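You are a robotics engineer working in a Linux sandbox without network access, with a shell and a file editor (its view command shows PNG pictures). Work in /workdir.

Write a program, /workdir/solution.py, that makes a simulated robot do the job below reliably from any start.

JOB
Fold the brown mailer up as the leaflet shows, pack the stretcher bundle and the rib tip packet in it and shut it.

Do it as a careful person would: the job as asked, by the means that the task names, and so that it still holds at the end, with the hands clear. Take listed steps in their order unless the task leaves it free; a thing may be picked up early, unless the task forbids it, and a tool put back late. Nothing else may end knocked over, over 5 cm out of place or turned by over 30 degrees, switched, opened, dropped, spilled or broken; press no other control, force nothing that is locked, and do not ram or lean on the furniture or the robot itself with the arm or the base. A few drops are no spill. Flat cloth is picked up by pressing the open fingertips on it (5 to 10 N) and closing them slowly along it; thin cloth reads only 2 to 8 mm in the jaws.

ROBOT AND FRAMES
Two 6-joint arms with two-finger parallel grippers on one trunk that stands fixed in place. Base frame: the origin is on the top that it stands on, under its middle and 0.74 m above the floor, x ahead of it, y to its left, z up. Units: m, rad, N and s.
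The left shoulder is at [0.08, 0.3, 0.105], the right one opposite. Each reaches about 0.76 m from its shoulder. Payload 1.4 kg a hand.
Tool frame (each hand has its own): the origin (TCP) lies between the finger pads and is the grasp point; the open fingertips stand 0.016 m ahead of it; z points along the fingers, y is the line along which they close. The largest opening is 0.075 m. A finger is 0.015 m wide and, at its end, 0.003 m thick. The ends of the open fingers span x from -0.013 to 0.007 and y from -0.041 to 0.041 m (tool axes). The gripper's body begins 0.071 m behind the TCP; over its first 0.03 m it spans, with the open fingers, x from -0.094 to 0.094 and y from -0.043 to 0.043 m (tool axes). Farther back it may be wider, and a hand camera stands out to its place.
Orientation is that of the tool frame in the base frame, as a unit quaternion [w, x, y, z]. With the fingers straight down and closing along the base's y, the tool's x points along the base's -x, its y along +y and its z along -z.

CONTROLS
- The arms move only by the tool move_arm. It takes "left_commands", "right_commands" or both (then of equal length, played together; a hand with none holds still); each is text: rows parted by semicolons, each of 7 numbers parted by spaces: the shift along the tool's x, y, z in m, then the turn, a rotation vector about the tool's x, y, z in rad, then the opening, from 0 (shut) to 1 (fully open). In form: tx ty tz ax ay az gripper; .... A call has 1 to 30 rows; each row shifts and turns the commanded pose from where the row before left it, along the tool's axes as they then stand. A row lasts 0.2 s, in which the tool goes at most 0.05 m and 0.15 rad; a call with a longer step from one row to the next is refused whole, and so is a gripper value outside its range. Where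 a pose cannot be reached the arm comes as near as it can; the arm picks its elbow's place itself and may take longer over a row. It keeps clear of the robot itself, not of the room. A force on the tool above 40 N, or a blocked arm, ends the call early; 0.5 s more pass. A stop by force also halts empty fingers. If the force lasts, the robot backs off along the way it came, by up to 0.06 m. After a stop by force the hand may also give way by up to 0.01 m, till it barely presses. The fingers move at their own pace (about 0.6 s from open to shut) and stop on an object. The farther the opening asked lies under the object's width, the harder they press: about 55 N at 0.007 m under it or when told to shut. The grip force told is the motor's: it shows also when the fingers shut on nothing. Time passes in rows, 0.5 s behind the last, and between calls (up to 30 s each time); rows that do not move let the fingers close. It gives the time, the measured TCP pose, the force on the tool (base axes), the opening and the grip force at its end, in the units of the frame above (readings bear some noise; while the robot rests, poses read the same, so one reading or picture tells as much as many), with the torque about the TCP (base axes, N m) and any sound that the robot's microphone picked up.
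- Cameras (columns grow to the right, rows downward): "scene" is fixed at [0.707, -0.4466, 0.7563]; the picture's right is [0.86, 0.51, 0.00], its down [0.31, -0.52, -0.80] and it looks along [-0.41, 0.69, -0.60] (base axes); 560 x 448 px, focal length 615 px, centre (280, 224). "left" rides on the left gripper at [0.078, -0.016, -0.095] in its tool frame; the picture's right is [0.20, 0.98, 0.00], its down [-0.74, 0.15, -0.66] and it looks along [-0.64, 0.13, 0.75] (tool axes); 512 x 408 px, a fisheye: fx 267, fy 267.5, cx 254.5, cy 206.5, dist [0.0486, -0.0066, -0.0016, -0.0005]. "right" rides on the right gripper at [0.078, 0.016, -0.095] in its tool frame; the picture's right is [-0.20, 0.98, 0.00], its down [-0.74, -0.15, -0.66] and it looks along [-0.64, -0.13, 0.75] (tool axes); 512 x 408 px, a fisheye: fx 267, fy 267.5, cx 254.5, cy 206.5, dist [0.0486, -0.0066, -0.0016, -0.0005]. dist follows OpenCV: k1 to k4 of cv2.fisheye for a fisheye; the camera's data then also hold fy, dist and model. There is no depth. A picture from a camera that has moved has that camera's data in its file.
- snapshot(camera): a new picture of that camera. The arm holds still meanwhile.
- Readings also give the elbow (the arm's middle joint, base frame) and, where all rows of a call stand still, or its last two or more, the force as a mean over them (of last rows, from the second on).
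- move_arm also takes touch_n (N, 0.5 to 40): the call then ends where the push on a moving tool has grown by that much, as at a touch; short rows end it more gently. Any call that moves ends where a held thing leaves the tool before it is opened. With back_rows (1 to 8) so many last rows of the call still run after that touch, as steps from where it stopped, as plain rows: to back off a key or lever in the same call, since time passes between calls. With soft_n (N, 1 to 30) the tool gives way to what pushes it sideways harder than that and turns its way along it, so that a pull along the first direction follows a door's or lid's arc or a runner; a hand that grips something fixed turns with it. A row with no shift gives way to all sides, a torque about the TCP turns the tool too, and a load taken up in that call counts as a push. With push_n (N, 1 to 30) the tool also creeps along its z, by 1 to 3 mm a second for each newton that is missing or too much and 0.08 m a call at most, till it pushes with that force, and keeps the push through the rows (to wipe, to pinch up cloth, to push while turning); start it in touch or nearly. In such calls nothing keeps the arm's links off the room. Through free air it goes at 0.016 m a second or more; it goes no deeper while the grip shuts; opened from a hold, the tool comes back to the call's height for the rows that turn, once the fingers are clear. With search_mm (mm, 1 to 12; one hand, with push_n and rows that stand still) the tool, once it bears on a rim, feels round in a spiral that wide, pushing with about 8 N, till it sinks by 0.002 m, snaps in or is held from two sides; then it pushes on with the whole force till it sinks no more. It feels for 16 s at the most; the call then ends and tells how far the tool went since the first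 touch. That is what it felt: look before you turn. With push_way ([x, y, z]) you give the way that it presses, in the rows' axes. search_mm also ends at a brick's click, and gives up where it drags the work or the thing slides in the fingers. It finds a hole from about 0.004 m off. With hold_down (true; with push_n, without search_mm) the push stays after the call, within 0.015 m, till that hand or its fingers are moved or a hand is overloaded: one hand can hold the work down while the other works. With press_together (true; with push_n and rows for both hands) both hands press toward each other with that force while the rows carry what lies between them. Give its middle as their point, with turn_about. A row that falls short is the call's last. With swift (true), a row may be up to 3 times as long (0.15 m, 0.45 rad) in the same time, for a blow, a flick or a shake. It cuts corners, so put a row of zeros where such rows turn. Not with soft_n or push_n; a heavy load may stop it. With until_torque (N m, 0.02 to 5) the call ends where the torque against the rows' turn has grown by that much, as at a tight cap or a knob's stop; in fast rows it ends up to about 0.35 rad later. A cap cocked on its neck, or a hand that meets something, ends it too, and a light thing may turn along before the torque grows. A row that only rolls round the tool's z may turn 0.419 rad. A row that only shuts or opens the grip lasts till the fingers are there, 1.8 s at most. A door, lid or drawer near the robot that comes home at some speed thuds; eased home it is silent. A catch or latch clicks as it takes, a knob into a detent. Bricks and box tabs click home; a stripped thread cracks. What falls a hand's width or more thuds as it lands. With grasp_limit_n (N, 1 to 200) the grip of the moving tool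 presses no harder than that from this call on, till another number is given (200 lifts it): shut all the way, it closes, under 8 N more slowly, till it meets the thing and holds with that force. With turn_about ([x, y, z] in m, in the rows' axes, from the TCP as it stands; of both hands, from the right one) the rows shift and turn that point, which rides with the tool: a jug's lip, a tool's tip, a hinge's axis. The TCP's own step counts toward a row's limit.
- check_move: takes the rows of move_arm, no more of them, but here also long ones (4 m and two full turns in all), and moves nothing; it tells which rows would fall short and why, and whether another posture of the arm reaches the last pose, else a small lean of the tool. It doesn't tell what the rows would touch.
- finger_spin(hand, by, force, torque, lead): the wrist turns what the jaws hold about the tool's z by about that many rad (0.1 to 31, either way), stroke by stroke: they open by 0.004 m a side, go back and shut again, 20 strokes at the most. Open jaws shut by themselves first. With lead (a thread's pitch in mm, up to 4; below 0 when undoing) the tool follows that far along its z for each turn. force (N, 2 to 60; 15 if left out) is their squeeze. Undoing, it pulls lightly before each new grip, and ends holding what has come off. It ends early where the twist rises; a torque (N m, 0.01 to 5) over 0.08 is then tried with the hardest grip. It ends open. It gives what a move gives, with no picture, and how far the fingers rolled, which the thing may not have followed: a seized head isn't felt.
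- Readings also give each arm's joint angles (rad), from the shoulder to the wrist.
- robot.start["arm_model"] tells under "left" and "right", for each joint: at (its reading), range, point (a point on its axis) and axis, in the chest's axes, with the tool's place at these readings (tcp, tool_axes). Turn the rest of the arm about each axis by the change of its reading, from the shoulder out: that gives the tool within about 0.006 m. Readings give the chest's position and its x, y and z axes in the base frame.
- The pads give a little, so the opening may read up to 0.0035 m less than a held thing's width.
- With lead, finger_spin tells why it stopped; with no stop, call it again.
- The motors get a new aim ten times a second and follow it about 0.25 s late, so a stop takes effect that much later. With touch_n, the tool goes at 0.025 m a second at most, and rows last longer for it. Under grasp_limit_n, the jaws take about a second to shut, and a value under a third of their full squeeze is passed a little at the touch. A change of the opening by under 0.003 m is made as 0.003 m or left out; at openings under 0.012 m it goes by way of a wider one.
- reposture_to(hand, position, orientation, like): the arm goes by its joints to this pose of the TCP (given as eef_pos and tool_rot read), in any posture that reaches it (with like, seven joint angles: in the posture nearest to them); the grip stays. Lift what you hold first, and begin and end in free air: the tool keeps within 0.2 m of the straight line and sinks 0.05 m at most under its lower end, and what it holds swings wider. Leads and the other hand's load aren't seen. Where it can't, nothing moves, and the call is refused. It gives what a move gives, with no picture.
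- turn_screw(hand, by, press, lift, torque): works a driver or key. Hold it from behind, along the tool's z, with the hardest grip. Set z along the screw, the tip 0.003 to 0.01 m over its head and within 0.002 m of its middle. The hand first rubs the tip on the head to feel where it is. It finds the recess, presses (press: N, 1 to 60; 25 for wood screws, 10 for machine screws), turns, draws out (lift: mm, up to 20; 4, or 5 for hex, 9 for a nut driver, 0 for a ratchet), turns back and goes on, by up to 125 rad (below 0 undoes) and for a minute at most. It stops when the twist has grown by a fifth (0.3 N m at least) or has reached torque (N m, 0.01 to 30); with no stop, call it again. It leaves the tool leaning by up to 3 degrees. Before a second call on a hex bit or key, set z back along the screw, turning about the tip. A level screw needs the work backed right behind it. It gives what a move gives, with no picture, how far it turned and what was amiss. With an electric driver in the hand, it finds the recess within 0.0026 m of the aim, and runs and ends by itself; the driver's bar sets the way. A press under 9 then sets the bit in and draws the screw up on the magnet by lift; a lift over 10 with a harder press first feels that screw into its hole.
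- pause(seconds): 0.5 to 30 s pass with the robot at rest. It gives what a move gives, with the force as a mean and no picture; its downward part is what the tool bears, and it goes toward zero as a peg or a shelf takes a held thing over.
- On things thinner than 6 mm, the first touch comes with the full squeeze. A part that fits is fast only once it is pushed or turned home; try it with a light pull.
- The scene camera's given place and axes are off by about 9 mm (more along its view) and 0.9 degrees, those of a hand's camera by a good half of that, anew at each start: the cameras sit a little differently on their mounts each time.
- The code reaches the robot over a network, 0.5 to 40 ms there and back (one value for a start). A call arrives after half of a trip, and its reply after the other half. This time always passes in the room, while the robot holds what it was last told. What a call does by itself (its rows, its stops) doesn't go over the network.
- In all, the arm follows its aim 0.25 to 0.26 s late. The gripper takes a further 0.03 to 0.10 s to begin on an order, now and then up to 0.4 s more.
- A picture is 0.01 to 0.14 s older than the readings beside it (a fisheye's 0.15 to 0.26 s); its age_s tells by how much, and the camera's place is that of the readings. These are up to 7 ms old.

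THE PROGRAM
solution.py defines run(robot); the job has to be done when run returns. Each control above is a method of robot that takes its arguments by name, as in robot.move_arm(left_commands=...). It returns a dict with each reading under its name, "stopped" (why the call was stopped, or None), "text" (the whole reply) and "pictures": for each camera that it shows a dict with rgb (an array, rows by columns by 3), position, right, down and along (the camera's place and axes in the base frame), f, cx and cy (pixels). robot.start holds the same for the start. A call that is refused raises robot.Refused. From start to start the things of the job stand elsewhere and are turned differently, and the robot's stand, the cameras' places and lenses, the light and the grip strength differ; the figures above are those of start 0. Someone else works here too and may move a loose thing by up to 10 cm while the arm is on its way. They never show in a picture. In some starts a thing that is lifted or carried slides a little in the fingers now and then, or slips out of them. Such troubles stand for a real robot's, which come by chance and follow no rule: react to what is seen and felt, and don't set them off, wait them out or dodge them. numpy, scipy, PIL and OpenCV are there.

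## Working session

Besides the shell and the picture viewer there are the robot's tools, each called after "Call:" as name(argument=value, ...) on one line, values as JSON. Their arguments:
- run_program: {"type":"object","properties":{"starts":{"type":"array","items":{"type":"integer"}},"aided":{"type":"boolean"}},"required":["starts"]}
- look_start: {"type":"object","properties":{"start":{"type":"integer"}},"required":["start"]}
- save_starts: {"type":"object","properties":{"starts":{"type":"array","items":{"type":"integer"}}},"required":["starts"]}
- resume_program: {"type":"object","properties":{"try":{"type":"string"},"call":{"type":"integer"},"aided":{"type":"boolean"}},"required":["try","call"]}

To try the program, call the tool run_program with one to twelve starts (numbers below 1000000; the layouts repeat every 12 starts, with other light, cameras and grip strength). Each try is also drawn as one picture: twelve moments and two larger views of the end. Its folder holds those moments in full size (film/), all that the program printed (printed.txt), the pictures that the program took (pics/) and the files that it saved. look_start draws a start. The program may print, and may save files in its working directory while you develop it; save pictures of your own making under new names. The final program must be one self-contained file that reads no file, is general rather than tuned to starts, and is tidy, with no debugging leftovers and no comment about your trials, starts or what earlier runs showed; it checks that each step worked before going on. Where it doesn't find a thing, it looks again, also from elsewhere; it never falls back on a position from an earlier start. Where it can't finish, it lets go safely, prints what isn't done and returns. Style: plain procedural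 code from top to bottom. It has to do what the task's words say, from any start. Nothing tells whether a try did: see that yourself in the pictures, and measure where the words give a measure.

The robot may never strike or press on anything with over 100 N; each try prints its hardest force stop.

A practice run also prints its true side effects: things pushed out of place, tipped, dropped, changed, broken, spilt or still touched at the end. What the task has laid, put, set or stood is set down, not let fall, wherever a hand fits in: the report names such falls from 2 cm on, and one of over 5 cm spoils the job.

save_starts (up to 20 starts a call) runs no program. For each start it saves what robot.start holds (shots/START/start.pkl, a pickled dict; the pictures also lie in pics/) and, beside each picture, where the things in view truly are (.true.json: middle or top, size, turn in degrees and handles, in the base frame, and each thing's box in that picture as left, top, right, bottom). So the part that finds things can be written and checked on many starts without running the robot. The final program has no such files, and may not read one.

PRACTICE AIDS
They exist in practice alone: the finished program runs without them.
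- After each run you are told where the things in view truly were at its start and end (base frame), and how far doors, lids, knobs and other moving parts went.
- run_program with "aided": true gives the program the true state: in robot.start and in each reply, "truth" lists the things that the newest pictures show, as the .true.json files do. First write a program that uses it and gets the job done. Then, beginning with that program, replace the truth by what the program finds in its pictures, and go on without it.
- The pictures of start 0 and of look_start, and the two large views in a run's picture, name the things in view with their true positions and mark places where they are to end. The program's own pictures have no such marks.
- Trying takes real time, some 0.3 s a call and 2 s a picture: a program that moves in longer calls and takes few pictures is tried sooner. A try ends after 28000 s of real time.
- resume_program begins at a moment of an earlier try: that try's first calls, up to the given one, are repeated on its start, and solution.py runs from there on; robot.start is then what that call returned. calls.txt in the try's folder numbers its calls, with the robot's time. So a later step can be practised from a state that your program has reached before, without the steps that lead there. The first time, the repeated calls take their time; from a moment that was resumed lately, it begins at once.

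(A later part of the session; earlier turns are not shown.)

```bash
cd /workdir && cat src/40_start.py src/50_walls.py
```

```text
# ---------------------------------------------------------------- getting ready

def gap_between(a, b):
    """How far apart two poses of the mailer are: m and degrees."""
    return np.linalg.norm(a[0] - b[0]), deg(np.linalg.norm(turn_of(a[1].T @ b[1])))


def best_parking(h, camera):
    """How far an arm has to swing out, so as not to hide the work from a camera."""
    points = np.stack(np.meshgrid(np.linspace(0.1, 0.4, 10), np.linspace(-0.3, 0.3, 20), (0, 0.1)), -1).reshape(-1, 3)

    def shown(angle):
        arm = fine_balls(h, ik(h, *out_of_the_way(h, angle)[:2]), 1.0)
        return unhidden(SimpleNamespace(p=np.array(camera['position']), arms=arm), points).mean() - angle / 4000

    return max(range(50, 101, 10), key=shown)


def wake(robot):
    G.robot, G.reply, G.heard = robot, robot.start, ''
    G.scene, G.edge, G.box, G.folds, G.goods = None, 0.5, None, dict.fromkeys(PANELS, 0), {}
    G.holder, G.carried, G.board = None, None, np.zeros((1, 4))
    G.offset, G.calibrated = ({h: np.zeros(6) for h in SIDE} for _ in range(2))
    G.grip = {h: 1.0 for h in SIDE}
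    G.command = {h: read_pose(h) for h in SIDE}
    G.aim = {h: Aim(*read_pose(h)) for h in SIDE}
    G.mount = {h: find_mount(h, robot.start['pictures'][h]) for h in SIDE}
    G.parking = {h: best_parking(h, robot.start['pictures']['scene']) for h in SIDE}
    for h in SIDE:
        anchor(h, parked(h))


def in_sight(h, aim, points):
    """Which points a hand's camera would show from an aim, clear of its own gripper."""
    shift, turn = G.mount[h]
    view = SimpleNamespace(camera=G.robot.start['pictures'][h], p=aim.p + aim.R @ shift, R=aim.R @ turn)
    u, v = project(view, points).T
    return (np.abs(u - 256) < 235) & (v > 15) & (v < 300) & ((v < 200) | (np.abs(u - 256) < 70) | (np.abs(u - 256) > 160))


def survey_aims(h, box, count=6):
    """Poses from which a hand's camera sees much of the blank's outline, in postures as unlike as can be."""
    points, out, _ = rim_in_room(panel_poses(box, {}), slice(None))
    beside = points + 0.005 * out
    outline = points[(first_hit(panel_poses(box, {}), box[0] + Z, unit(beside - box[0] - Z))[0] < 0)
                     & (beside[:, 0] < G.edge - 0.02)]
    random, found = np.random.default_rng(0), []
    for _ in range(2500):
        p = V(random.uniform(0.19, 0.38), box[0][1] + random.uniform(-0.2, 0.2), random.uniform(0.08, 0.14))
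        aim = Aim(p, downward(random.uniform(0, 360), random.uniform(0, 35), random.uniform(0, 360)))
        q = ik(h, aim.p, aim.R)
        joints, axes, _, _ = links(h, q)
        if joints[4, 0] > 0.17 and abs(q[0]) < 1.15 and room(h, aim) > 0.035:
            effect = np.hstack([np.cross(axes, p - joints) / 0.0015, axes / 0.007])
            found.append((in_sight(h, aim, outline).sum(), aim, effect @ effect.T))
    found = sorted(found, key=lambda f: -f[0])[:max(count, len(found) // 4)]
    known, aims = np.eye(6), []
    while found and len(aims) < count:
        _, aim, gain = found.pop(int(np.argmax([np.linalg.slogdet(known + f[2])[1] - sum(
            1 / (0.1 + np.linalg.norm(turn_of(f[1].R.T @ a.R))) for a in aims) for f in found])))
        known = known + gain
        aims.append(aim)
    return aims


def sighting(h, found):
    """A hand's joint readings, the mailer's pose in its tool frame, and the weights for that pose's errors."""
    (p, R), (c, B) = tool(h), found.box
    lever = np.eye(6)
    lever[:3, 3:] = np.cross(np.eye(3), c - p).T
    spread = 16 * found.spread[:6, :6] + lever @ np.diag([0.0015] * 3 + [0.008] * 3) ** 2 @ lever.T
    return h, read_joints(h), R.T @ (c - p), R.T @ B, np.linalg.inv(np.linalg.cholesky(spread))


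def survey(box):
    """Look at the blank with both hands."""
    sightings = []
    for h in SIDE:
        for aim in survey_aims(h, box):
            swing(h, aim)
            G.reply = G.robot.pause(seconds=0.5)
            view = look(h)
            guess = search_blank(view, heading_of(box[1]) + np.arange(-9, 10, 3), box[0])[0]
            found = fit_mailer(view, guess, {}, ANYWHERE, spans=(30, 24, 16, 10, 6, 4, 3, 3))
            if found.support > max(60, 0.7 * found.traced):
                sightings.append(sighting(h, found))
        swing(h, parked(h))
    return sightings


def agree(sightings, box, doubt=0.02):
    """The blank's pose and the joints' offsets with which all sightings agree best."""
    def unpacked(x):
        return (box[0] + V(x[0], x[1], 0), Rz(x[2]) @ box[1]), {'left': x[3:9], 'right': x[9:15]}

    def errors(x):
        (c, B), offset = unpacked(x)
        found = [x[:3] / doubt, x[3:] / 0.03]
        for h, q, point, axes, weights in sightings:
            p, R = fk(h, q + offset[h])
            found.append(softened(weights @ np.r_[p + R @ point - c, turn_of(R @ axes @ B.T)], 3))
        return np.concatenate(found)

    return unpacked(least_squares(errors, np.zeros(15), x_scale=0.01).x)


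def find_blank():
    """A picture of the scene camera and the blank's pose in it. Where it does not show, the arms make way."""
    for angle in (None, 100, 30):
        for h in SIDE if angle else ():
            G.parking[h] = angle
            swing(h, parked(h))
        view = look('scene')
        box, quality = search_blank(view)
        found = fit_mailer(view, box, {}, ANYWHERE, spans=(8, 6, 4, 3, 2))
        if quality > 0.35 and found.support > 60:
            return view, found.box
    raise Failed('the flat mailer is not in view')


def calibrate():
    """Find the joints' offsets, the blank's pose and the scene camera's."""
    for _ in range(4):
        view, before = find_blank()
        G.edge = find_table_edge(view, 0)
        sightings = survey(levelled(before))
        view, after = find_blank()
        shift, turn = gap_between(before, after)
        if shift < 0.004 and turn < 1 and all(sum(s[0] == h for s in sightings) >= 3 for h in SIDE):
            break
    else:
        raise Failed('the hands could not see the blank lying still')
    G.box, G.calibrated = agree(sightings, levelled(before))
    for h in SIDE:
        set_offset(h, G.calibrated[h])
    turn = G.box[1] @ after[1].T
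    G.scene = view.p, view.R = G.box[0] + turn @ (view.p - after[0]), turn @ view.R
    G.edge = find_table_edge(view, G.box[0][1] / 2)
    G.first = 'right' if G.box[0][1] > 0 else 'left'


# ---------------------------------------------------------------- the front and back walls

def spring(angle):
    """The moment (N m) that bends a long crease to this angle for the first time."""
    return 0.004 * angle + 0.04 * (angle > 0)


def blend(a, b, t):
    """A pose of the mailer on the way from one to another."""
    return between(Aim(*a), Aim(*b), float(np.clip(t, 0, 1)))[:2]


def points_of(box, outline):
    return box[0] + outline @ box[1].T


def free_space(points):
    """How much more room than they need points of the mailer have beside the board and, if high up, the robot."""
    posts = cdist(points[:, :2], [(0, 0), foot('left')[:2], foot('right')[:2]])
    return min(np.interp(cdist(points, G.board[:, :3]).min(), (0, 0.012, 0.02), (-0.03, -0.002, 0)),
               np.min(posts[points[:, 2] > 0.03], initial=1) - 0.056)


def find_place(box, work, sweep=None, ahead=(-2, 0, 1), turns=range(-4, 5)):
    """The pose nearest to `box` that has room for the mailer, or the points it will `sweep`, and for some aims."""
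    (c, B), outline = G.box, outline_of(G.folds)[::3]

    def worth(change):
        p, R = box[0] + change * [1, 1, 0], Rz(change[2] / 0.12) @ box[1]
        gaps = [free_space(sweep((p, R)) if sweep else points_of((p, R), outline))]
        for h, aim in work:
            aim = Aim(p + R @ B.T @ (aim.p - c), R @ B.T @ aim.R, None, R @ B.T @ aim.force, R @ B.T @ aim.torque)
            arm = fine_balls(h, ik(h, aim.p, aim.R), 0.3)
            gaps += [room(h, aim) - 0.012, (cdist(arm[:, :3], G.board[:, :3]) - arm[:, 3:] - G.board[:, 3]).min() - 0.006]
        return 10 * min(0, *gaps) - np.linalg.norm(change), (p, R)

    best = worth(ZERO)
    for change in sorted(itertools.product(ahead, range(-10, 11), turns), key=np.linalg.norm):
        if -np.linalg.norm(change) / 100 > best[0]:
            best = max(best, worth(V(*change) / 100), key=lambda found: found[0])
    print('   place', (1000 * (best[1][0] - box[0])).round(), round(heading_of(best[1][1]) - heading_of(box[1])), round(1000 * best[0]))  # dbg
    return best[1]


PRESS_POINTS = np.array([(x, s * y, 3) for s in (-1, 1) for x, y in
                         ((0, 200), (0, 133), (0, 75), (-35, 85), (85, 75), (-85, 75), (-85, 30), (82, 120), (-82, 120),
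                          (-170, 65), (-178, 113))]) / 1000


def pressing(point, R, box):
    return Aim(box[0] + box[1] @ point - R @ TIP, R, 0.0)


def drag_holds(target):
    """For each hand a place to press on the blank and a turn of the tool that leave room all the way to a target."""
    boxes = [blend(G.box, target, t) for t in (0, 0.5, 1)]
    turns = [downward(heading, lean, toward) for heading in range(0, 360, 45)
             for lean, toward in ((0, 0), (20, 0), (20, 70), (20, -70), (15, 140), (15, -140))]
    holds = {h: [] for h in SIDE}
    for point in PRESS_POINTS:
        if max((c + B @ point)[0] for c, B in boxes) < G.edge - 0.025:
            for h in SIDE:
                found = []
                for R in turns:
                    aims = [pressing(point, R, box) for box in boxes]
                    spare = room(h, shifted(aims[0], 0.04 * Z))
                    if spare > 0.03:
                        found.append((min(spare, *(room(h, aim) for aim in aims + [shifted(aims[2], 0.04 * Z)])), point, R, aims))
                holds[h] += [f for f in sorted(found, key=lambda f: -f[0])[:6] if f[0] > 0.03]
    best = (0, None)
    for left in holds['left']:
        for right in holds['right']:
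            span = np.linalg.norm(left[1] - right[1])
            worth = min(left[0], right[0], 0.07) + min(span, 0.3) / 5
            if span > 0.18 and worth > best[0] and all(apart(a, b) > 0.035 for a, b in zip(left[3], right[3])):
                best = worth, {'left': left[1:3], 'right': right[1:3]}
    return best[1]


def drag(holds, target, push=7.0):
    """Press on the flat blank with both hands and slide it to a target."""
    def press(box, rub, felt):
        """Each hand's hold is set right, along the axes `felt`, by where its fingers have come to rest."""
        aims = {h: pressing(*holds[h], box) for h in SIDE}
        move(0.012, **{h: [aims[h]._replace(force=rub[h] - push * Z)] for h in SIDE})
        lags = {h: aims[h].p - tool(h)[0] for h in SIDE}
        holds.update({h: (point - box[1].T @ lags[h] * felt, R) for h, (point, R) in holds.items()})
        st('press', *SIDE)
        return lags

    for h in SIDE:
        swing(h, shifted(pressing(*holds[h], G.box), 0.04 * Z))
    move(0.01, **{h: [shifted(pressing(*holds[h], G.box), -0.003 * Z)] for h in SIDE})
    for _ in range(4):
        if all(lag[2] < 0.0015 for lag in press(G.box, dict.fromkeys(SIDE, ZERO), X + Y + Z).values()):
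            break
    rub = {h: 0.6 * push * unit(pressing(*holds[h], target).p - tool(h)[0]) for h in SIDE}
    for t in (0.3, 0.6, 0.85, 1, 1):
        for h, lag in press(blend(G.box, target, t), rub, Z).items():
            rub[h] = np.clip(rub[h] + 150 * lag * [1, 1, 0], -10, 10)
    aims = {h: pressing(*holds[h], target) for h in SIDE}
    move(0.01, **{h: [aims[h]._replace(force=-push * Z / 2), shifted(aims[h], 0.04 * Z)] for h in SIDE})
    G.box = target
    for h in SIDE:
        swing(h, parked(h))


def drag_toward(goal):
    """Slide the blank as far toward a goal as the hands' reach and the board allow."""
    outline = outline_of(G.folds)[::3]
    needed = free_space(points_of(G.box, outline)) - 0.002
    for shift, turn in ((1, 1), (1, 0.6), (0.6, 0.6), (0.6, 0.3), (0.3, 0.3), (0.6, 0), (0.3, 0), (0, 0.3)):
        target = blend(G.box, goal, shift)[0], blend(G.box, goal, turn)[1]
        if all(free_space(points_of(blend(G.box, target, t), outline)) > needed for t in np.linspace(0.1, 1, 10)):
            holds = drag_holds(target)
            if holds:
                return drag(holds, target)
    raise Failed('the hands find no way to slide the blank')


def edge_place():
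    box = placed(G.first, G.edge - 0.04, 0.14, np.interp(G.edge, (0.3, 0.43), (-43, -52)))
    return find_place(box, [], ahead=[0], turns=[0])


def drag_to_edge():
    """Slide the blank until a corner of its front wall stands out over the table's edge."""
    goal = edge_place()
    for tries in range(8):
        shift, turn = gap_between(G.box, goal)
        print('drag', round(shift, 3), round(turn, 1))  # dbg
        if shift < 0.012 and turn < 3.5 + tries / 3:
            return
        drag_toward(goal)
        find_mailer()
    raise Failed('the blank could not be brought to the edge of the table')


def on_front(h, angle, y, lean, grip=None, depth=44, press=0.0, moment=0.0, box=None):
    """The aim that pinches the front wall, standing at `angle`, `depth` mm from its crease."""
    up, inward = V(cosd(angle), 0, sind(angle)), V(-sind(angle), 0, cosd(angle))
    R = frame(sind(lean) * Y - cosd(lean) * up, inward)
    torque = np.cross(-depth / 1000 * up, -press * Z) - moment * Y
    return on_box(h, V(54, y, 1.5) + depth * up, R, grip, -press * Z, torque, box=box)


def check_pinch(h):
    p, R = tool(h)
    shift, turn = gap_between((p, R), G.aim[h])
    if not 0.001 < width(h) < 0.007:
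        raise Failed('the %s hand has no hold of the card' % h)
    if shift > 0.035 or turn > 12:
        raise Failed('the %s hand is held back' % h)


def take(h, pinch, *names, distance=0.07, rise=0.0, tilted=False):
    """Look from close by, then pinch the card; `pinch` gives the aim for what is known of the mailer."""
    swing(h, shifted(backed(pinch(), distance), rise * Z))
    sight(h, *names, tilted=tilted)
    go(h, *[backed(pinch(), distance)] * (3 if rise else 1), pinch(), step=0.018)
    st('before pinch', h)
    set_grip(h, 0)
    check_pinch(h)


def leave(h, distance=0.06):
    """Stop pressing, let go, draw back and park."""
    slack = G.aim[h]._replace(force=ZERO, torque=ZERO)
    go(h, slack, slack, slack._replace(grip=max(0.45, G.grip[h])), grasp_limit_n=200)
    go(h, slack, backed(slack, distance), step=0.025)
    swing(h, parked(h))
    if G.holder == h:
        G.holder = None


def fold_front():
    """Fold the front wall far over and hold it there for a while, so that it then stands upright."""
    h = G.first
    if G.folds['front'] < 60:
        drag_to_edge()

    def pinch():
        aim = on_front(h, G.folds['front'], 60, 38, 0.45)
        return aim._replace(R=aim.R @ Rz(rad(-4) * SIDE[h]))

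    take(h, pinch, distance=0.066, rise=0.1)
    home = find_place(placed(h, min(0.28, G.edge - 0.04), 0.14, 0), [(h, on_front(h, a, 60, 38)) for a in (90, 145)])
    start = G.folds['front']
    go(h, *(on_front(h, a, 60, 38, press=2 + spring(a) / 0.1, moment=spring(a), box=blend(G.box, home, (a - max(40, start)) / 65))
            for a in np.arange(148, start, -5)[::-1]), step=0.02)
    st('fold', h)
    G.box, G.folds['front'] = home, 60
    check_pinch(h)
    G.reply = G.robot.pause(seconds=30)
    st('held', h)
    go(h, *(on_front(h, a, 60, 38, press=(a - 80) / 10, moment=(a - 88) / 100) for a in range(138, 87, -10)), step=0.02)
    G.folds.update({'front': 88, 'left front ear': -14, 'right front ear': -14})
    leave(h)
    observe()


def on_back_ear(h, angle, grip=None, press=0.0, moment=0.0, box=None):
    """The aim that pinches the hand's own back ear, and the wing beside it, with the back wall at `angle`."""
    up, outward = V(-cosd(angle), 0, sind(angle)), V(-sind(angle), 0, -cosd(angle))
    bent = turned(-rad(np.interp(angle, (115, 150), (0, 14))) * up)
    R = bent @ frame(sind(57) * Y - cosd(57) * up, outward)
    torque = np.cross(0.035 * Y - 0.046 * up, -press * Z) + moment * Y
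    return on_box(h, V(-54, -97, 1.5) + 46 * up - 23 * bent @ Y, R, grip, -press * Z, torque, box=box)


def back_way(h):
    return [on_back_ear(h, a, None, 3 + spring(a) / 0.1, spring(a)) for a in range(60, 156, 5)]


def rolled(h, box, angle, pivot):
    """The mailer with a hand's own side lifted, turned about a line `pivot` mm beyond its middle."""
    point, R = for_hand(h, pivot / 1000 * Y, Rx(-rad(angle)))
    return box[0] + box[1] @ (point - R @ point), box[1] @ R


def back_places(h):
    """Where the blank is tipped, and where its back wall is folded; on the way the lid rises past the robot."""
    outlines = {t: outline_of({**G.folds, 'back': 55 * t})[::3] for t in np.linspace(0, 1, 6)}

    def sweep(raised, home):
        return np.vstack([points_of(blend(rolled(h, raised, 22, 141), home, t), outlines[t]) for t in outlines])

    pinch, folding = on_back_ear(h, 0, box=rolled(h, G.box, 22, 141)), [(h, aim) for aim in back_way(h)[1::6]]
    usual = placed(h, min(0.29, G.edge - 0.025), 0.125, 8)
    home = find_place(usual, folding, lambda box: points_of(box, outlines[1]))
    for _ in range(2):
        raised = find_place(placed(h, 0.315, 0.135, 12), [(h, pinch), (h, backed(pinch, 0.05))],
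                            lambda box: sweep(box, home), range(-2, 5))
        home = find_place(usual, folding, lambda box: sweep(raised, box), range(-2, 1 + int((G.edge - usual[0][0] - 0.01) * 100)))
    return raised, home


def fold_back():
    """One hand tips the blank by its front wall, so that the other can pinch the back ear and fold the wall by it."""
    h, g = G.first, OTHER[G.first]

    def handle(box, press=0.0):
        return on_front(g, 88, 0, 25, press=press, box=box)

    take(g, lambda: handle(G.box)._replace(grip=0.5))
    G.holder = g
    raised, home = back_places(h)
    go(g, *(handle(rolled(h, blend(G.box, raised, t), 25 * t, 141)) for t in np.linspace(0.2, 1, 5)), step=0.015)
    st('raised', g)
    check_pinch(g)
    p, R = rolled(h, raised, 22, 141)
    G.box = p + (tool(g)[0] - G.aim[g].p) * [1, 1, 0], R
    G.folds.update({g + ' outer': 12, g + ' top': 6, g + ' inner': 5})
    observe(tilted=True)
    take(h, lambda: on_back_ear(h, G.folds['back'], 0.5), distance=0.05, tilted=True)
    way = [(t, G.folds['back'] * (1 - t) + 55 * t, blend(G.box, home, t)) for t in np.linspace(0.2, 1, 5)]
    move(0.015, **{h: [on_back_ear(h, a, None, 2 * t, spring(a), box) for t, a, box in way],
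                   g: [handle(box, 3 * t ** 3) for t, a, box in way]})
    st('down', h, g)
    G.box = home
    G.folds.update({'back': 55, g + ' outer': 0, g + ' top': 0, g + ' inner': 0})
    go(h, on_back_ear(h, 55, None, 6, spring(55)))
    check_pinch(h)
    leave(g)
    go(h, *back_way(h), step=0.02)
    st('fold', h)
    check_pinch(h)
    go(h, *(on_back_ear(h, a, press=(a - 80) / 10, moment=(a - 85) / 100) for a in range(145, 84, -10)), step=0.02)
    G.folds['back'] = 74
    leave(h)
    observe()
```

```bash
cd /workdir && cat src/60_sides.py src/80_lid.py
```

```text
# ---------------------------------------------------------------- the side walls

def pointing(heading, elevation, roll):
    """Tool axes with the fingers pointing down at `elevation` toward a heading, their broad side `roll` right of up."""
    z = V(cosd(elevation) * cosd(heading), cosd(elevation) * sind(heading), -sind(elevation))
    right = V(sind(heading), -cosd(heading), 0)
    return frame(z, np.cross(cosd(roll) * np.cross(right, z) + sind(roll) * right, z))


def ear_way(h, wall):
    """The aims with which the shut fingertips push an ear round its crease, nearly flat against its wall."""
    s, height, radius = (1, 28, 34) if wall == 'front' else (-1, np.interp(G.folds['back'], (75, 88), (23, 27)), 31.5)
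    R = pointing(78, 40, 0) if s > 0 else pointing(136, 54, -155)
    hinge = V(s * (54 + height / np.tan(rad(G.folds[wall]))), -97.3, height)
    aims = []
    for angle in (-30 if s > 0 else -26, 0, 30, 60, 90, 115, 140, 158, 172):
        out, ahead = V(-s * sind(angle), -cosd(angle), 0), V(-s * cosd(angle), sind(angle), 0)
        point = hinge + (radius + 8 * (angle < 0)) * out - 4 * ahead
        aims.append(on_box(h, point, R, 0.0, 290 / radius * spring(max(angle, 0)) * ahead, tip=TIP))
    return aims


def holding(g, box=None, press=8.0):
    """The aim of the hand that holds the front wall upright."""
    return on_front(g, 88, -50, 35, press=press, box=box)


def hold_at(g, box):
    """Slide the mailer to a place by its front wall and hold it down there."""
    if G.holder == OTHER[g]:
        leave(G.holder)
    if not G.holder:
        take(g, lambda: holding(g, press=0)._replace(grip=0.5))
        G.holder = g
    go(g, holding(g, press=0), *(holding(g, blend(G.box, box, t), 0) for t in (0.33, 0.67, 1)), holding(g, box), step=0.02)
    check_pinch(g)
    G.box = box
    observe()


def set_down_at(g, box):
    """Leave the mailer at a place."""
    shift, turn = gap_between(G.box, box)
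    if shift > 0.015 or turn > 6:
        hold_at(g, box)
    if G.holder:
        leave(G.holder)
        observe()


def beside(h, aim, out, up):
    """An aim shifted out to the hand's own side of the mailer, and up (mm)."""
    return shifted(aim, G.box[1] @ V(0, out * SIDE[h], up) / 1000)


def fold_ear(h, wall):
    swing(h, beside(h, ear_way(h, wall)[0], 70, 24))
    sight(h)
    way = ear_way(h, wall)
    go(h, way[0], step=0.02)
    st('at ear', h)
    go(h, *way[1:], step=0.01)
    st('ear', h)
    square = way[4]._replace(force=ZERO)
    go(h, way[6]._replace(force=way[6].force / 2), square, beside(h, square, 70, 24), step=0.015)
    G.folds['%s %s ear' % (h, wall)] = 90


# The inner fingertip's way round a side flap: its x, y and z and the opening (mm), the fingers' elevation and
# their tilt toward the front wall (degrees), and the push along y and z (N).
SCOOP = ((6, -245, 22, 0, 30, 0, 0, 0), (6, -197, 18, 0, 30, 0, 0, 0), (6, -180, 68, 0, 30, 0, 1, 1),
         (6, -160, 85, 20, 32, 0, 1, 1), (6, -145, 93, 42, 35, 0, 1, 0.5), (6, -128, 98, 62, 39, 0, 1.2, 0.5),
         (6, -100, 100, 62, 46, 0, 1.5, 0), (6, -76, 95, 62, 48, 0, 1.5, -1), (6, -64, 87, 56, 50, 0, 0.5, -1.5),
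         (6, -62, 75, 50, 62, 0, 0.5, -2), (6, -190, 100, 62, 52, 0, 0, 0))
ROLL = ((8, -180, 88, 62, 68, 18, 0, 0), (8, -145, 90, 62, 64, 18, 0.5, 0), (8, -112, 100, 62, 56, 18, 1.2, 0),
        (8, -76, 95, 62, 52, 18, 1.5, -1), (8, -64, 86, 55, 52, 18, 0.5, -1.5), (8, -62, 73, 48, 65, 18, 0.5, -2),
        (6, -62, 55, 43, 80, 15, 0.5, -3), (4, -64, 38, 40, 90, 10, 0, -2), (3, -68, 28, 35, 90, 7, 0, -1),
        (3, -81, 28, 22, 90, 7, 0, 0), (3, -96, 31, 0, 90, 7, 0, 0))


def roll_aim(h, x, y, z, opening, elevation, tilt, *push):
    R = Ry(rad(tilt)) @ pointing(np.interp(elevation, (40, 60), (85, 90)), elevation, 90)
    return on_box(h, (x, y, z), R, opening / 75, V(0, *push), tip=TIP + opening / 2000 * Y)


def side_place(h):
    """Where a hand can fold the ears and the flap on its own side."""
    box = placed(h, min(0.26, G.edge - 0.08), *((0.09, 10) if h == G.first else (0.03, 15)))
    aims = [beside(h, ear_way(h, wall)[k], out, out / 3) for wall in ('front', 'back') for k, out in ((0, 70), (0, 0), (4, 70), (4, 0), (8, 0))]
    aims += [beside(h, roll_aim(h, *SCOOP[k]), 0, up) for k, up in ((0, 45), (0, 0), (9, 0), (-1, 0))]
    return find_place(box, [(OTHER[h], holding(OTHER[h]))] + [(h, aim) for aim in aims])


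def fold_ears(h):
    hold_at(OTHER[h], side_place(h))
    fold_ear(h, 'front')
    fold_ear(h, 'back')
    swing(h, parked(h))
    if h == G.first:
        G.folds['back'] = 56
    expect({h + ' front ear': 90, h + ' back ear': 90})


def lift_flap(h):
    """Get under the side flap while the other hand tips the mailer, and curl it, so that it stays up by itself."""
    g = OTHER[h]
    hold_at(g, side_place(h))
    swing(h, beside(h, roll_aim(h, *SCOOP[0]), 0, 45))
    level = G.box
    sight(h)
    way = [roll_aim(h, *point) for point in SCOOP]
    go(g, holding(g, level, 0), holding(g, rolled(h, level, 17, 141 if h == G.first else 101), 0.5), step=0.015)
    st('rolled', g)
    go(h, *way[:2], step=0.015)
    go(g, holding(g, level), step=0.015)
    st('level', h, g)
    go(h, *way[2:-1], step=0.013)
    st('curl', h)
    go(h, *way[8:5:-1], way[-1], step=0.015)
    swing(h, parked(h))
    G.folds[h + ' top'] = 30
    expect({h + ' outer': 48})


def tip_on_box(h):
    """Where the middle between the fingertips is in the mailer's frame (mm), written for the right hand."""
    (p, R), (c, B) = tool(h), G.box
    return for_hand(h, 1000 * B.T @ (p + R @ TIP - c), R)[0]


def squeeze(h):
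    """Squeeze the inner wall upright. Its tabs scrape over the floor and stick, so the grip is eased and renewed."""
    go(h, roll_aim(h, *ROLL[-1]), step=0.01)
    for _ in range(8):
        set_grip(h, 0, grasp_limit_n=200)
        st('squeezed %.0fN' % G.reply[h + '_gripper_force'], h)
        if width(h) < 0.0105:
            return
        set_grip(h, 0, grasp_limit_n=8)
        st('eased %.0fN' % G.reply[h + '_gripper_force'], h)
    raise Failed('the inner wall does not come upright')


def seat_tabs(h):
    """Rub the inner wall down, so that its tabs catch. Gives the wall's place."""
    wall = tip_on_box(h)[1]
    aim = roll_aim(h, 3, wall, 28, 0, 90, 7, 0, 0)
    set_grip(h, 0, grasp_limit_n=13)
    go(h, aim._replace(force=-30 * Z), aim._replace(force=-30 * Z), step=0.005)
    st('rubbed', h)
    go(h, aim._replace(force=-8 * Z), step=0.01)
    set_grip(h, 10.6 / 75, grasp_limit_n=200)
    st('eased', h)
    set_grip(h, 0.3)
    st('opened', h)
    go(h, roll_aim(h, 6, wall + 12, 88, 24, 90, 7, 0, 0), step=0.02)
    return wall


def press_top(h, wall):
    """Press on the wall's top until the tabs click."""
    def on_top(y, z, push=0):
        return on_box(h, (8, y, z), pointing(90, 90, 30), 0.0, -push * Z, tip=TIP)

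    y = wall + 0.5
    go(h, on_top(y, 88), on_top(y, 74), step=0.02)
    y += wall + 0.5 - tip_on_box(h)[1]
    go(h, on_top(y, 74), on_top(y, 61), step=0.005)
    st('touch', h)
    for push in (18, 25, 31):
        if 'click' not in G.heard:
            go(h, on_top(y, 63, push), on_top(y, 63, push), step=0.005)
            st('press', h)
    go(h, on_top(y, 63), on_top(y, 95), step=0.02)
    return 'click' in G.heard


def on_far_ear(h, angle, grip=None, press=0.0):
    """The aim that pinches the hand's own back ear from above, with the back wall at `angle`."""
    up, inward = V(-cosd(angle), 0, sind(angle)), V(sind(angle), 0, cosd(angle))
    R = frame(sind(39) * Y - cosd(39) * up, inward)
    return on_box(h, V(-54, -126, 1.5) + 44 * up, R, grip, -press * Z, np.cross(0.035 * Y - 0.042 * up, -press * Z))


def rolling_work(h):
    aims = [roll_aim(h, *ROLL[k]) for k in (0, 3, 6, 10)]
    return [(h, aim) for aim in (backed(aims[0], 0.03), *aims, aims[3]._replace(force=-30 * Z))]


def square_back(g):
    """Hold the back wall upright, since its ear would else keep the first side wall from clicking home."""
    work = [(g, holding(g)), (g, backed(on_far_ear(g, 55), 0.06)), (g, on_far_ear(g, 88)), *rolling_work(OTHER[g])]
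    set_down_at(g, find_place(placed(g, min(0.28, G.edge - 0.04), -0.035, 27), work))
    take(g, lambda: on_far_ear(g, G.folds['back'], 0.5), 'back', distance=0.06)
    G.holder = g
    go(g, *(on_far_ear(g, a, press=6) for a in np.linspace(G.folds['back'], 89, 4)), step=0.015)
    st('square', g)
    G.folds['back'] = 87
    observe()


def lock_side(h):
    """Roll the side flap over the ears and press its tabs home."""
    g = OTHER[h]
    if h == G.first:
        square_back(g)
    else:
        hold_at(g, find_place(side_place(h), [(g, holding(g)), *rolling_work(h)]))
    swing(h, backed(roll_aim(h, *ROLL[0]), 0.03))
    sight(h)
    way = [roll_aim(h, *point) for point in ROLL]
    go(h, *way[:4], step=0.013)
    st('over', h)
    go(h, *way[4:9], step=0.01)
    st('astride', h)
    follow(h, way[8:10])
    G.folds[h + ' outer'] = 90
    if h != G.first:
        leave(g)
    G.heard = ''
    squeeze(h)
    wall = seat_tabs(h)
    if 'click' not in G.heard and not press_top(h, wall):
        G.folds.update({h + ' outer': 50, h + ' top': 36, h + ' inner': 70})
        raise Failed('the side wall did not click home')
    G.folds.update({h + ' top': 83, h + ' inner': 97, 'back': 88})
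    swing(h, parked(h))
    if G.holder:
        leave(g)
    observe()


# ---------------------------------------------------------------- the lid

def on_lid(h, grip=None, press=0.0):
    """The aim that pinches the upright lid across its flat wing."""
    return on_box(h, (-54, -62, 116), pointing(90, 42, 180), grip, -press * Z, tip=TIP)


def by_front_finger(h, point, opening, R, push=ZERO):
    """The aim that puts the fingertip nearer to the front wall at a point (mm)."""
    return on_box(h, point, R, opening / 75, push, tip=TIP + np.sign(R[0, 1]) * opening / 2000 * Y)


def tuck_way(h):
    """One finger pushes the tuck flap over; not far, since its spring is to hold the lid shut."""
    aims = []
    for angle, opening in ((-30, 45), (0, 45), (25, 55), (50, 66), (75, 70), *((a, 70) for a in range(96, 145, 8))):
        out, ahead = V(sind(angle), 0, cosd(angle)), V(cosd(angle), 0, -sind(angle))
        push = np.interp(angle, (0, 25, 75, 102), (0, 5, 4, 4)) * ahead
        aims.append(by_front_finger(h, V(-54, -35, 169.5) + 43 * out, opening, pointing(90, 52, 0), push))
    return aims


def tuck_angle(h, p, R):
    """How far round the tuck flap's crease the front fingertip of a tool pose is, with the lid upright."""
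    c, B = G.box
    x, _, z = B.T @ (p + R @ (TIP + np.sign(B[:, 0] @ R[:, 1]) * width(h) / 2 * Y) - c) - V(-0.054, 0, 0.1695)
    print('   tuck angle %.0f r %.0f' % (deg(np.arctan2(x, z)) + 3, 1000 * np.hypot(x, z)))  # dbg
    return deg(np.arctan2(x, z)) + 3


def wing_way(h):
    """The same for a wing."""
    aims = []
    for angle, opening in ((-28, 40), (0, 40), (25, 50), (50, 60), (75, 66), (100, 62), (120, 50), (140, 35), (160, 19), (175, 0)):
        out, ahead = V(sind(angle), -cosd(angle), 0), V(cosd(angle), sind(angle), 0)
        push = 12 * spring(max(angle, 0)) * ahead * [angle < 130, 1, 1]
        aims.append(by_front_finger(h, V(-54, -89.4, 114) + 40 * out - 3 * ahead, opening, pointing(90, 42, 180), push))
    return aims


def lid_point(lid, y, reach):
    """A point on the lid's outside, `reach` mm from its hinge."""
    return V(-54, y, 64.5) + Ry(rad(lid)) @ V(-1.5, 0, reach)


def astride(h, lid, opening, tilt, push):
    """The aim with the rear fingertip on the lid's outside and the other one beyond the tuck flap's crease."""
    R = Ry(rad(tilt)) @ pointing(90, 47, 0)
    return on_box(h, lid_point(lid, -15, 63), R, opening / 75, -push * Z, tip=TIP - np.sign(R[0, 1]) * opening / 2000 * Y)


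def lid_place(h, heading, y=0.0):
    return placed(h, min(0.27, G.edge - 0.055), y, heading)


def fold_tuck(h):
    g = OTHER[h]
    work = [(g, holding(g)), (g, on_lid(g)), (g, backed(on_lid(g), 0.085)), *((h, aim) for aim in tuck_way(h)[::4])]
    set_down_at(g, find_place(lid_place(h, -15), work))
    take(g, lambda: on_lid(g, 0.45), distance=0.085)
    G.holder = g
    go(g, on_lid(g, press=8))
    st('lid held', g)
    swing(h, shifted(tuck_way(h)[0], 0.055 * Z))
    sight(h)
    way = tuck_way(h)
    go(h, way[0], step=0.02)
    follow(h, way[1:], lambda p, R: tuck_angle(h, p, R) > 114)
    go(h, *(aim._replace(force=ZERO) for aim in (way[6], way[4], way[3], way[2], backed(way[2], 0.02))), step=0.015)
    G.folds['tuck'] = 60
    swing(h, parked(h))
    leave(g, 0.085)
    expect({'tuck': 60})


def fold_wing(h):
    g = OTHER[h]
    work = [(g, holding(g)), (h, beside(h, wing_way(h)[0], 45, 5)), *((h, aim) for aim in wing_way(h)[::3])]
    hold_at(g, find_place(lid_place(h, 20), work))
    swing(h, beside(h, wing_way(h)[0], 45, 5))
    sight(h)
    way = wing_way(h)
    go(h, way[0], step=0.02)
    st('behind', h)
    go(h, *way[1:7], step=0.01)
    st('wing', h)
    go(h, *way[7:], step=0.006)
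    st('flat', h)
    go(h, *(aim._replace(force=aim.force / 4) for aim in way[-2:3:-1]), beside(h, way[4]._replace(force=ZERO), 45, 5), step=0.015)
    G.folds[h + ' wing'] = 89
    swing(h, parked(h))
    expect({h + ' wing': 89})


def on_tuck(h, lid, tuck, opening, radius=43):
    """The aim with one fingertip on the tuck flap and the other one behind the lid, against both their springs."""
    R = Ry(rad(lid + tuck))
    point = lid_point(lid, -15, 105) + 1.5 * Ry(rad(lid)) @ X + R @ V(-2, 0, radius)
    push = np.interp(tuck, (65, 115), (0, 4)) * R @ X + (lid > 5) * spring(lid) / 0.063 * Ry(rad(lid)) @ X
    return by_front_finger(h, point, opening, Ry(rad(lid - 31)) @ pointing(90, 47, 0), push)


def lid_angle(h, p, R):
    """How far round the lid's hinge the rear fingertip of a tool pose is."""
    c, B = G.box
    x, _, z = B.T @ (p + R @ (TIP - np.sign(B[:, 0] @ R[:, 1]) * width(h) / 2 * Y) - c) - V(-0.054, 0, 0.0645)
    print('   lid angle %.0f r %.0f' % (deg(np.arctan2(x, z)) + 1.5, 1000 * np.hypot(x, z)))  # dbg
    return deg(np.arctan2(x, z)) + 1.5


def lower_lid(h):
    """Take lid and tuck flap between the fingertips, bend the flap in and bring its end down behind the front wall."""
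    swing(h, shifted(on_tuck(h, G.folds['lid'], 50, 60, 47), 0.03 * Z))
    sight(h, 'tuck')
    lids = np.linspace(G.folds['lid'], np.clip(G.folds['lid'], 4, 34), 6)
    go(h, *(on_tuck(h, *step) for step in zip(lids, (50, 65, 80, 92, 104, 113), (60, 60, 60, 60, 56, 49), (47, 47, 46, 45, 44, 43))), step=0.008)
    st('arc', h)
    if not follow(h, [on_tuck(h, lid, 113, 48) for lid in (*np.arange(lids[-1] + 6, 63, 6), 64, 64, 64)], lambda p, R: lid_angle(h, p, R) > 62):
        raise Failed('the lid did not come down')


def shut_lid(h):
    g = OTHER[h]
    if G.folds['lid'] < 65:
        work = [(g, holding(g)), (h, on_tuck(h, 0, 50, 60)), (h, on_tuck(h, 64, 113, 48)), (h, astride(h, 91, 70, 0, 0))]
        set_down_at(g, find_place(lid_place(h, -2, 0.035), work))
        lower_lid(h)
    else:
        swing(h, shifted(astride(h, 60, 70, 0, 0), 0.03 * Z))
    way = [astride(h, *step) for step in ((66, 49, 29, 5), (69, 50, 20, 6), (72, 58, 10, 6), (78, 66, 0, 7), (85, 70, 0, 8), (91, 70, 0, 9), (91, 70, 0, 12))]
    follow(h, [aim for aim in way if G.folds['lid'] < 65 or aim.grip > 0.8], lambda p, R: lid_angle(h, p, R) > 99)
    G.folds.update(lid=90, tuck=90)
    go(h, astride(h, 88, 70, 0, 0), astride(h, 70, 70, 0, 0), astride(h, 45, 70, 0, 0), shifted(astride(h, 45, 70, 0, 0), 0.02 * Z), step=0.01)
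    swing(h, parked(h))
    G.reply = G.robot.pause(seconds=3)
    observe('lid')
    if G.folds['lid'] < 83:
        raise Failed('the lid does not stay shut')
```

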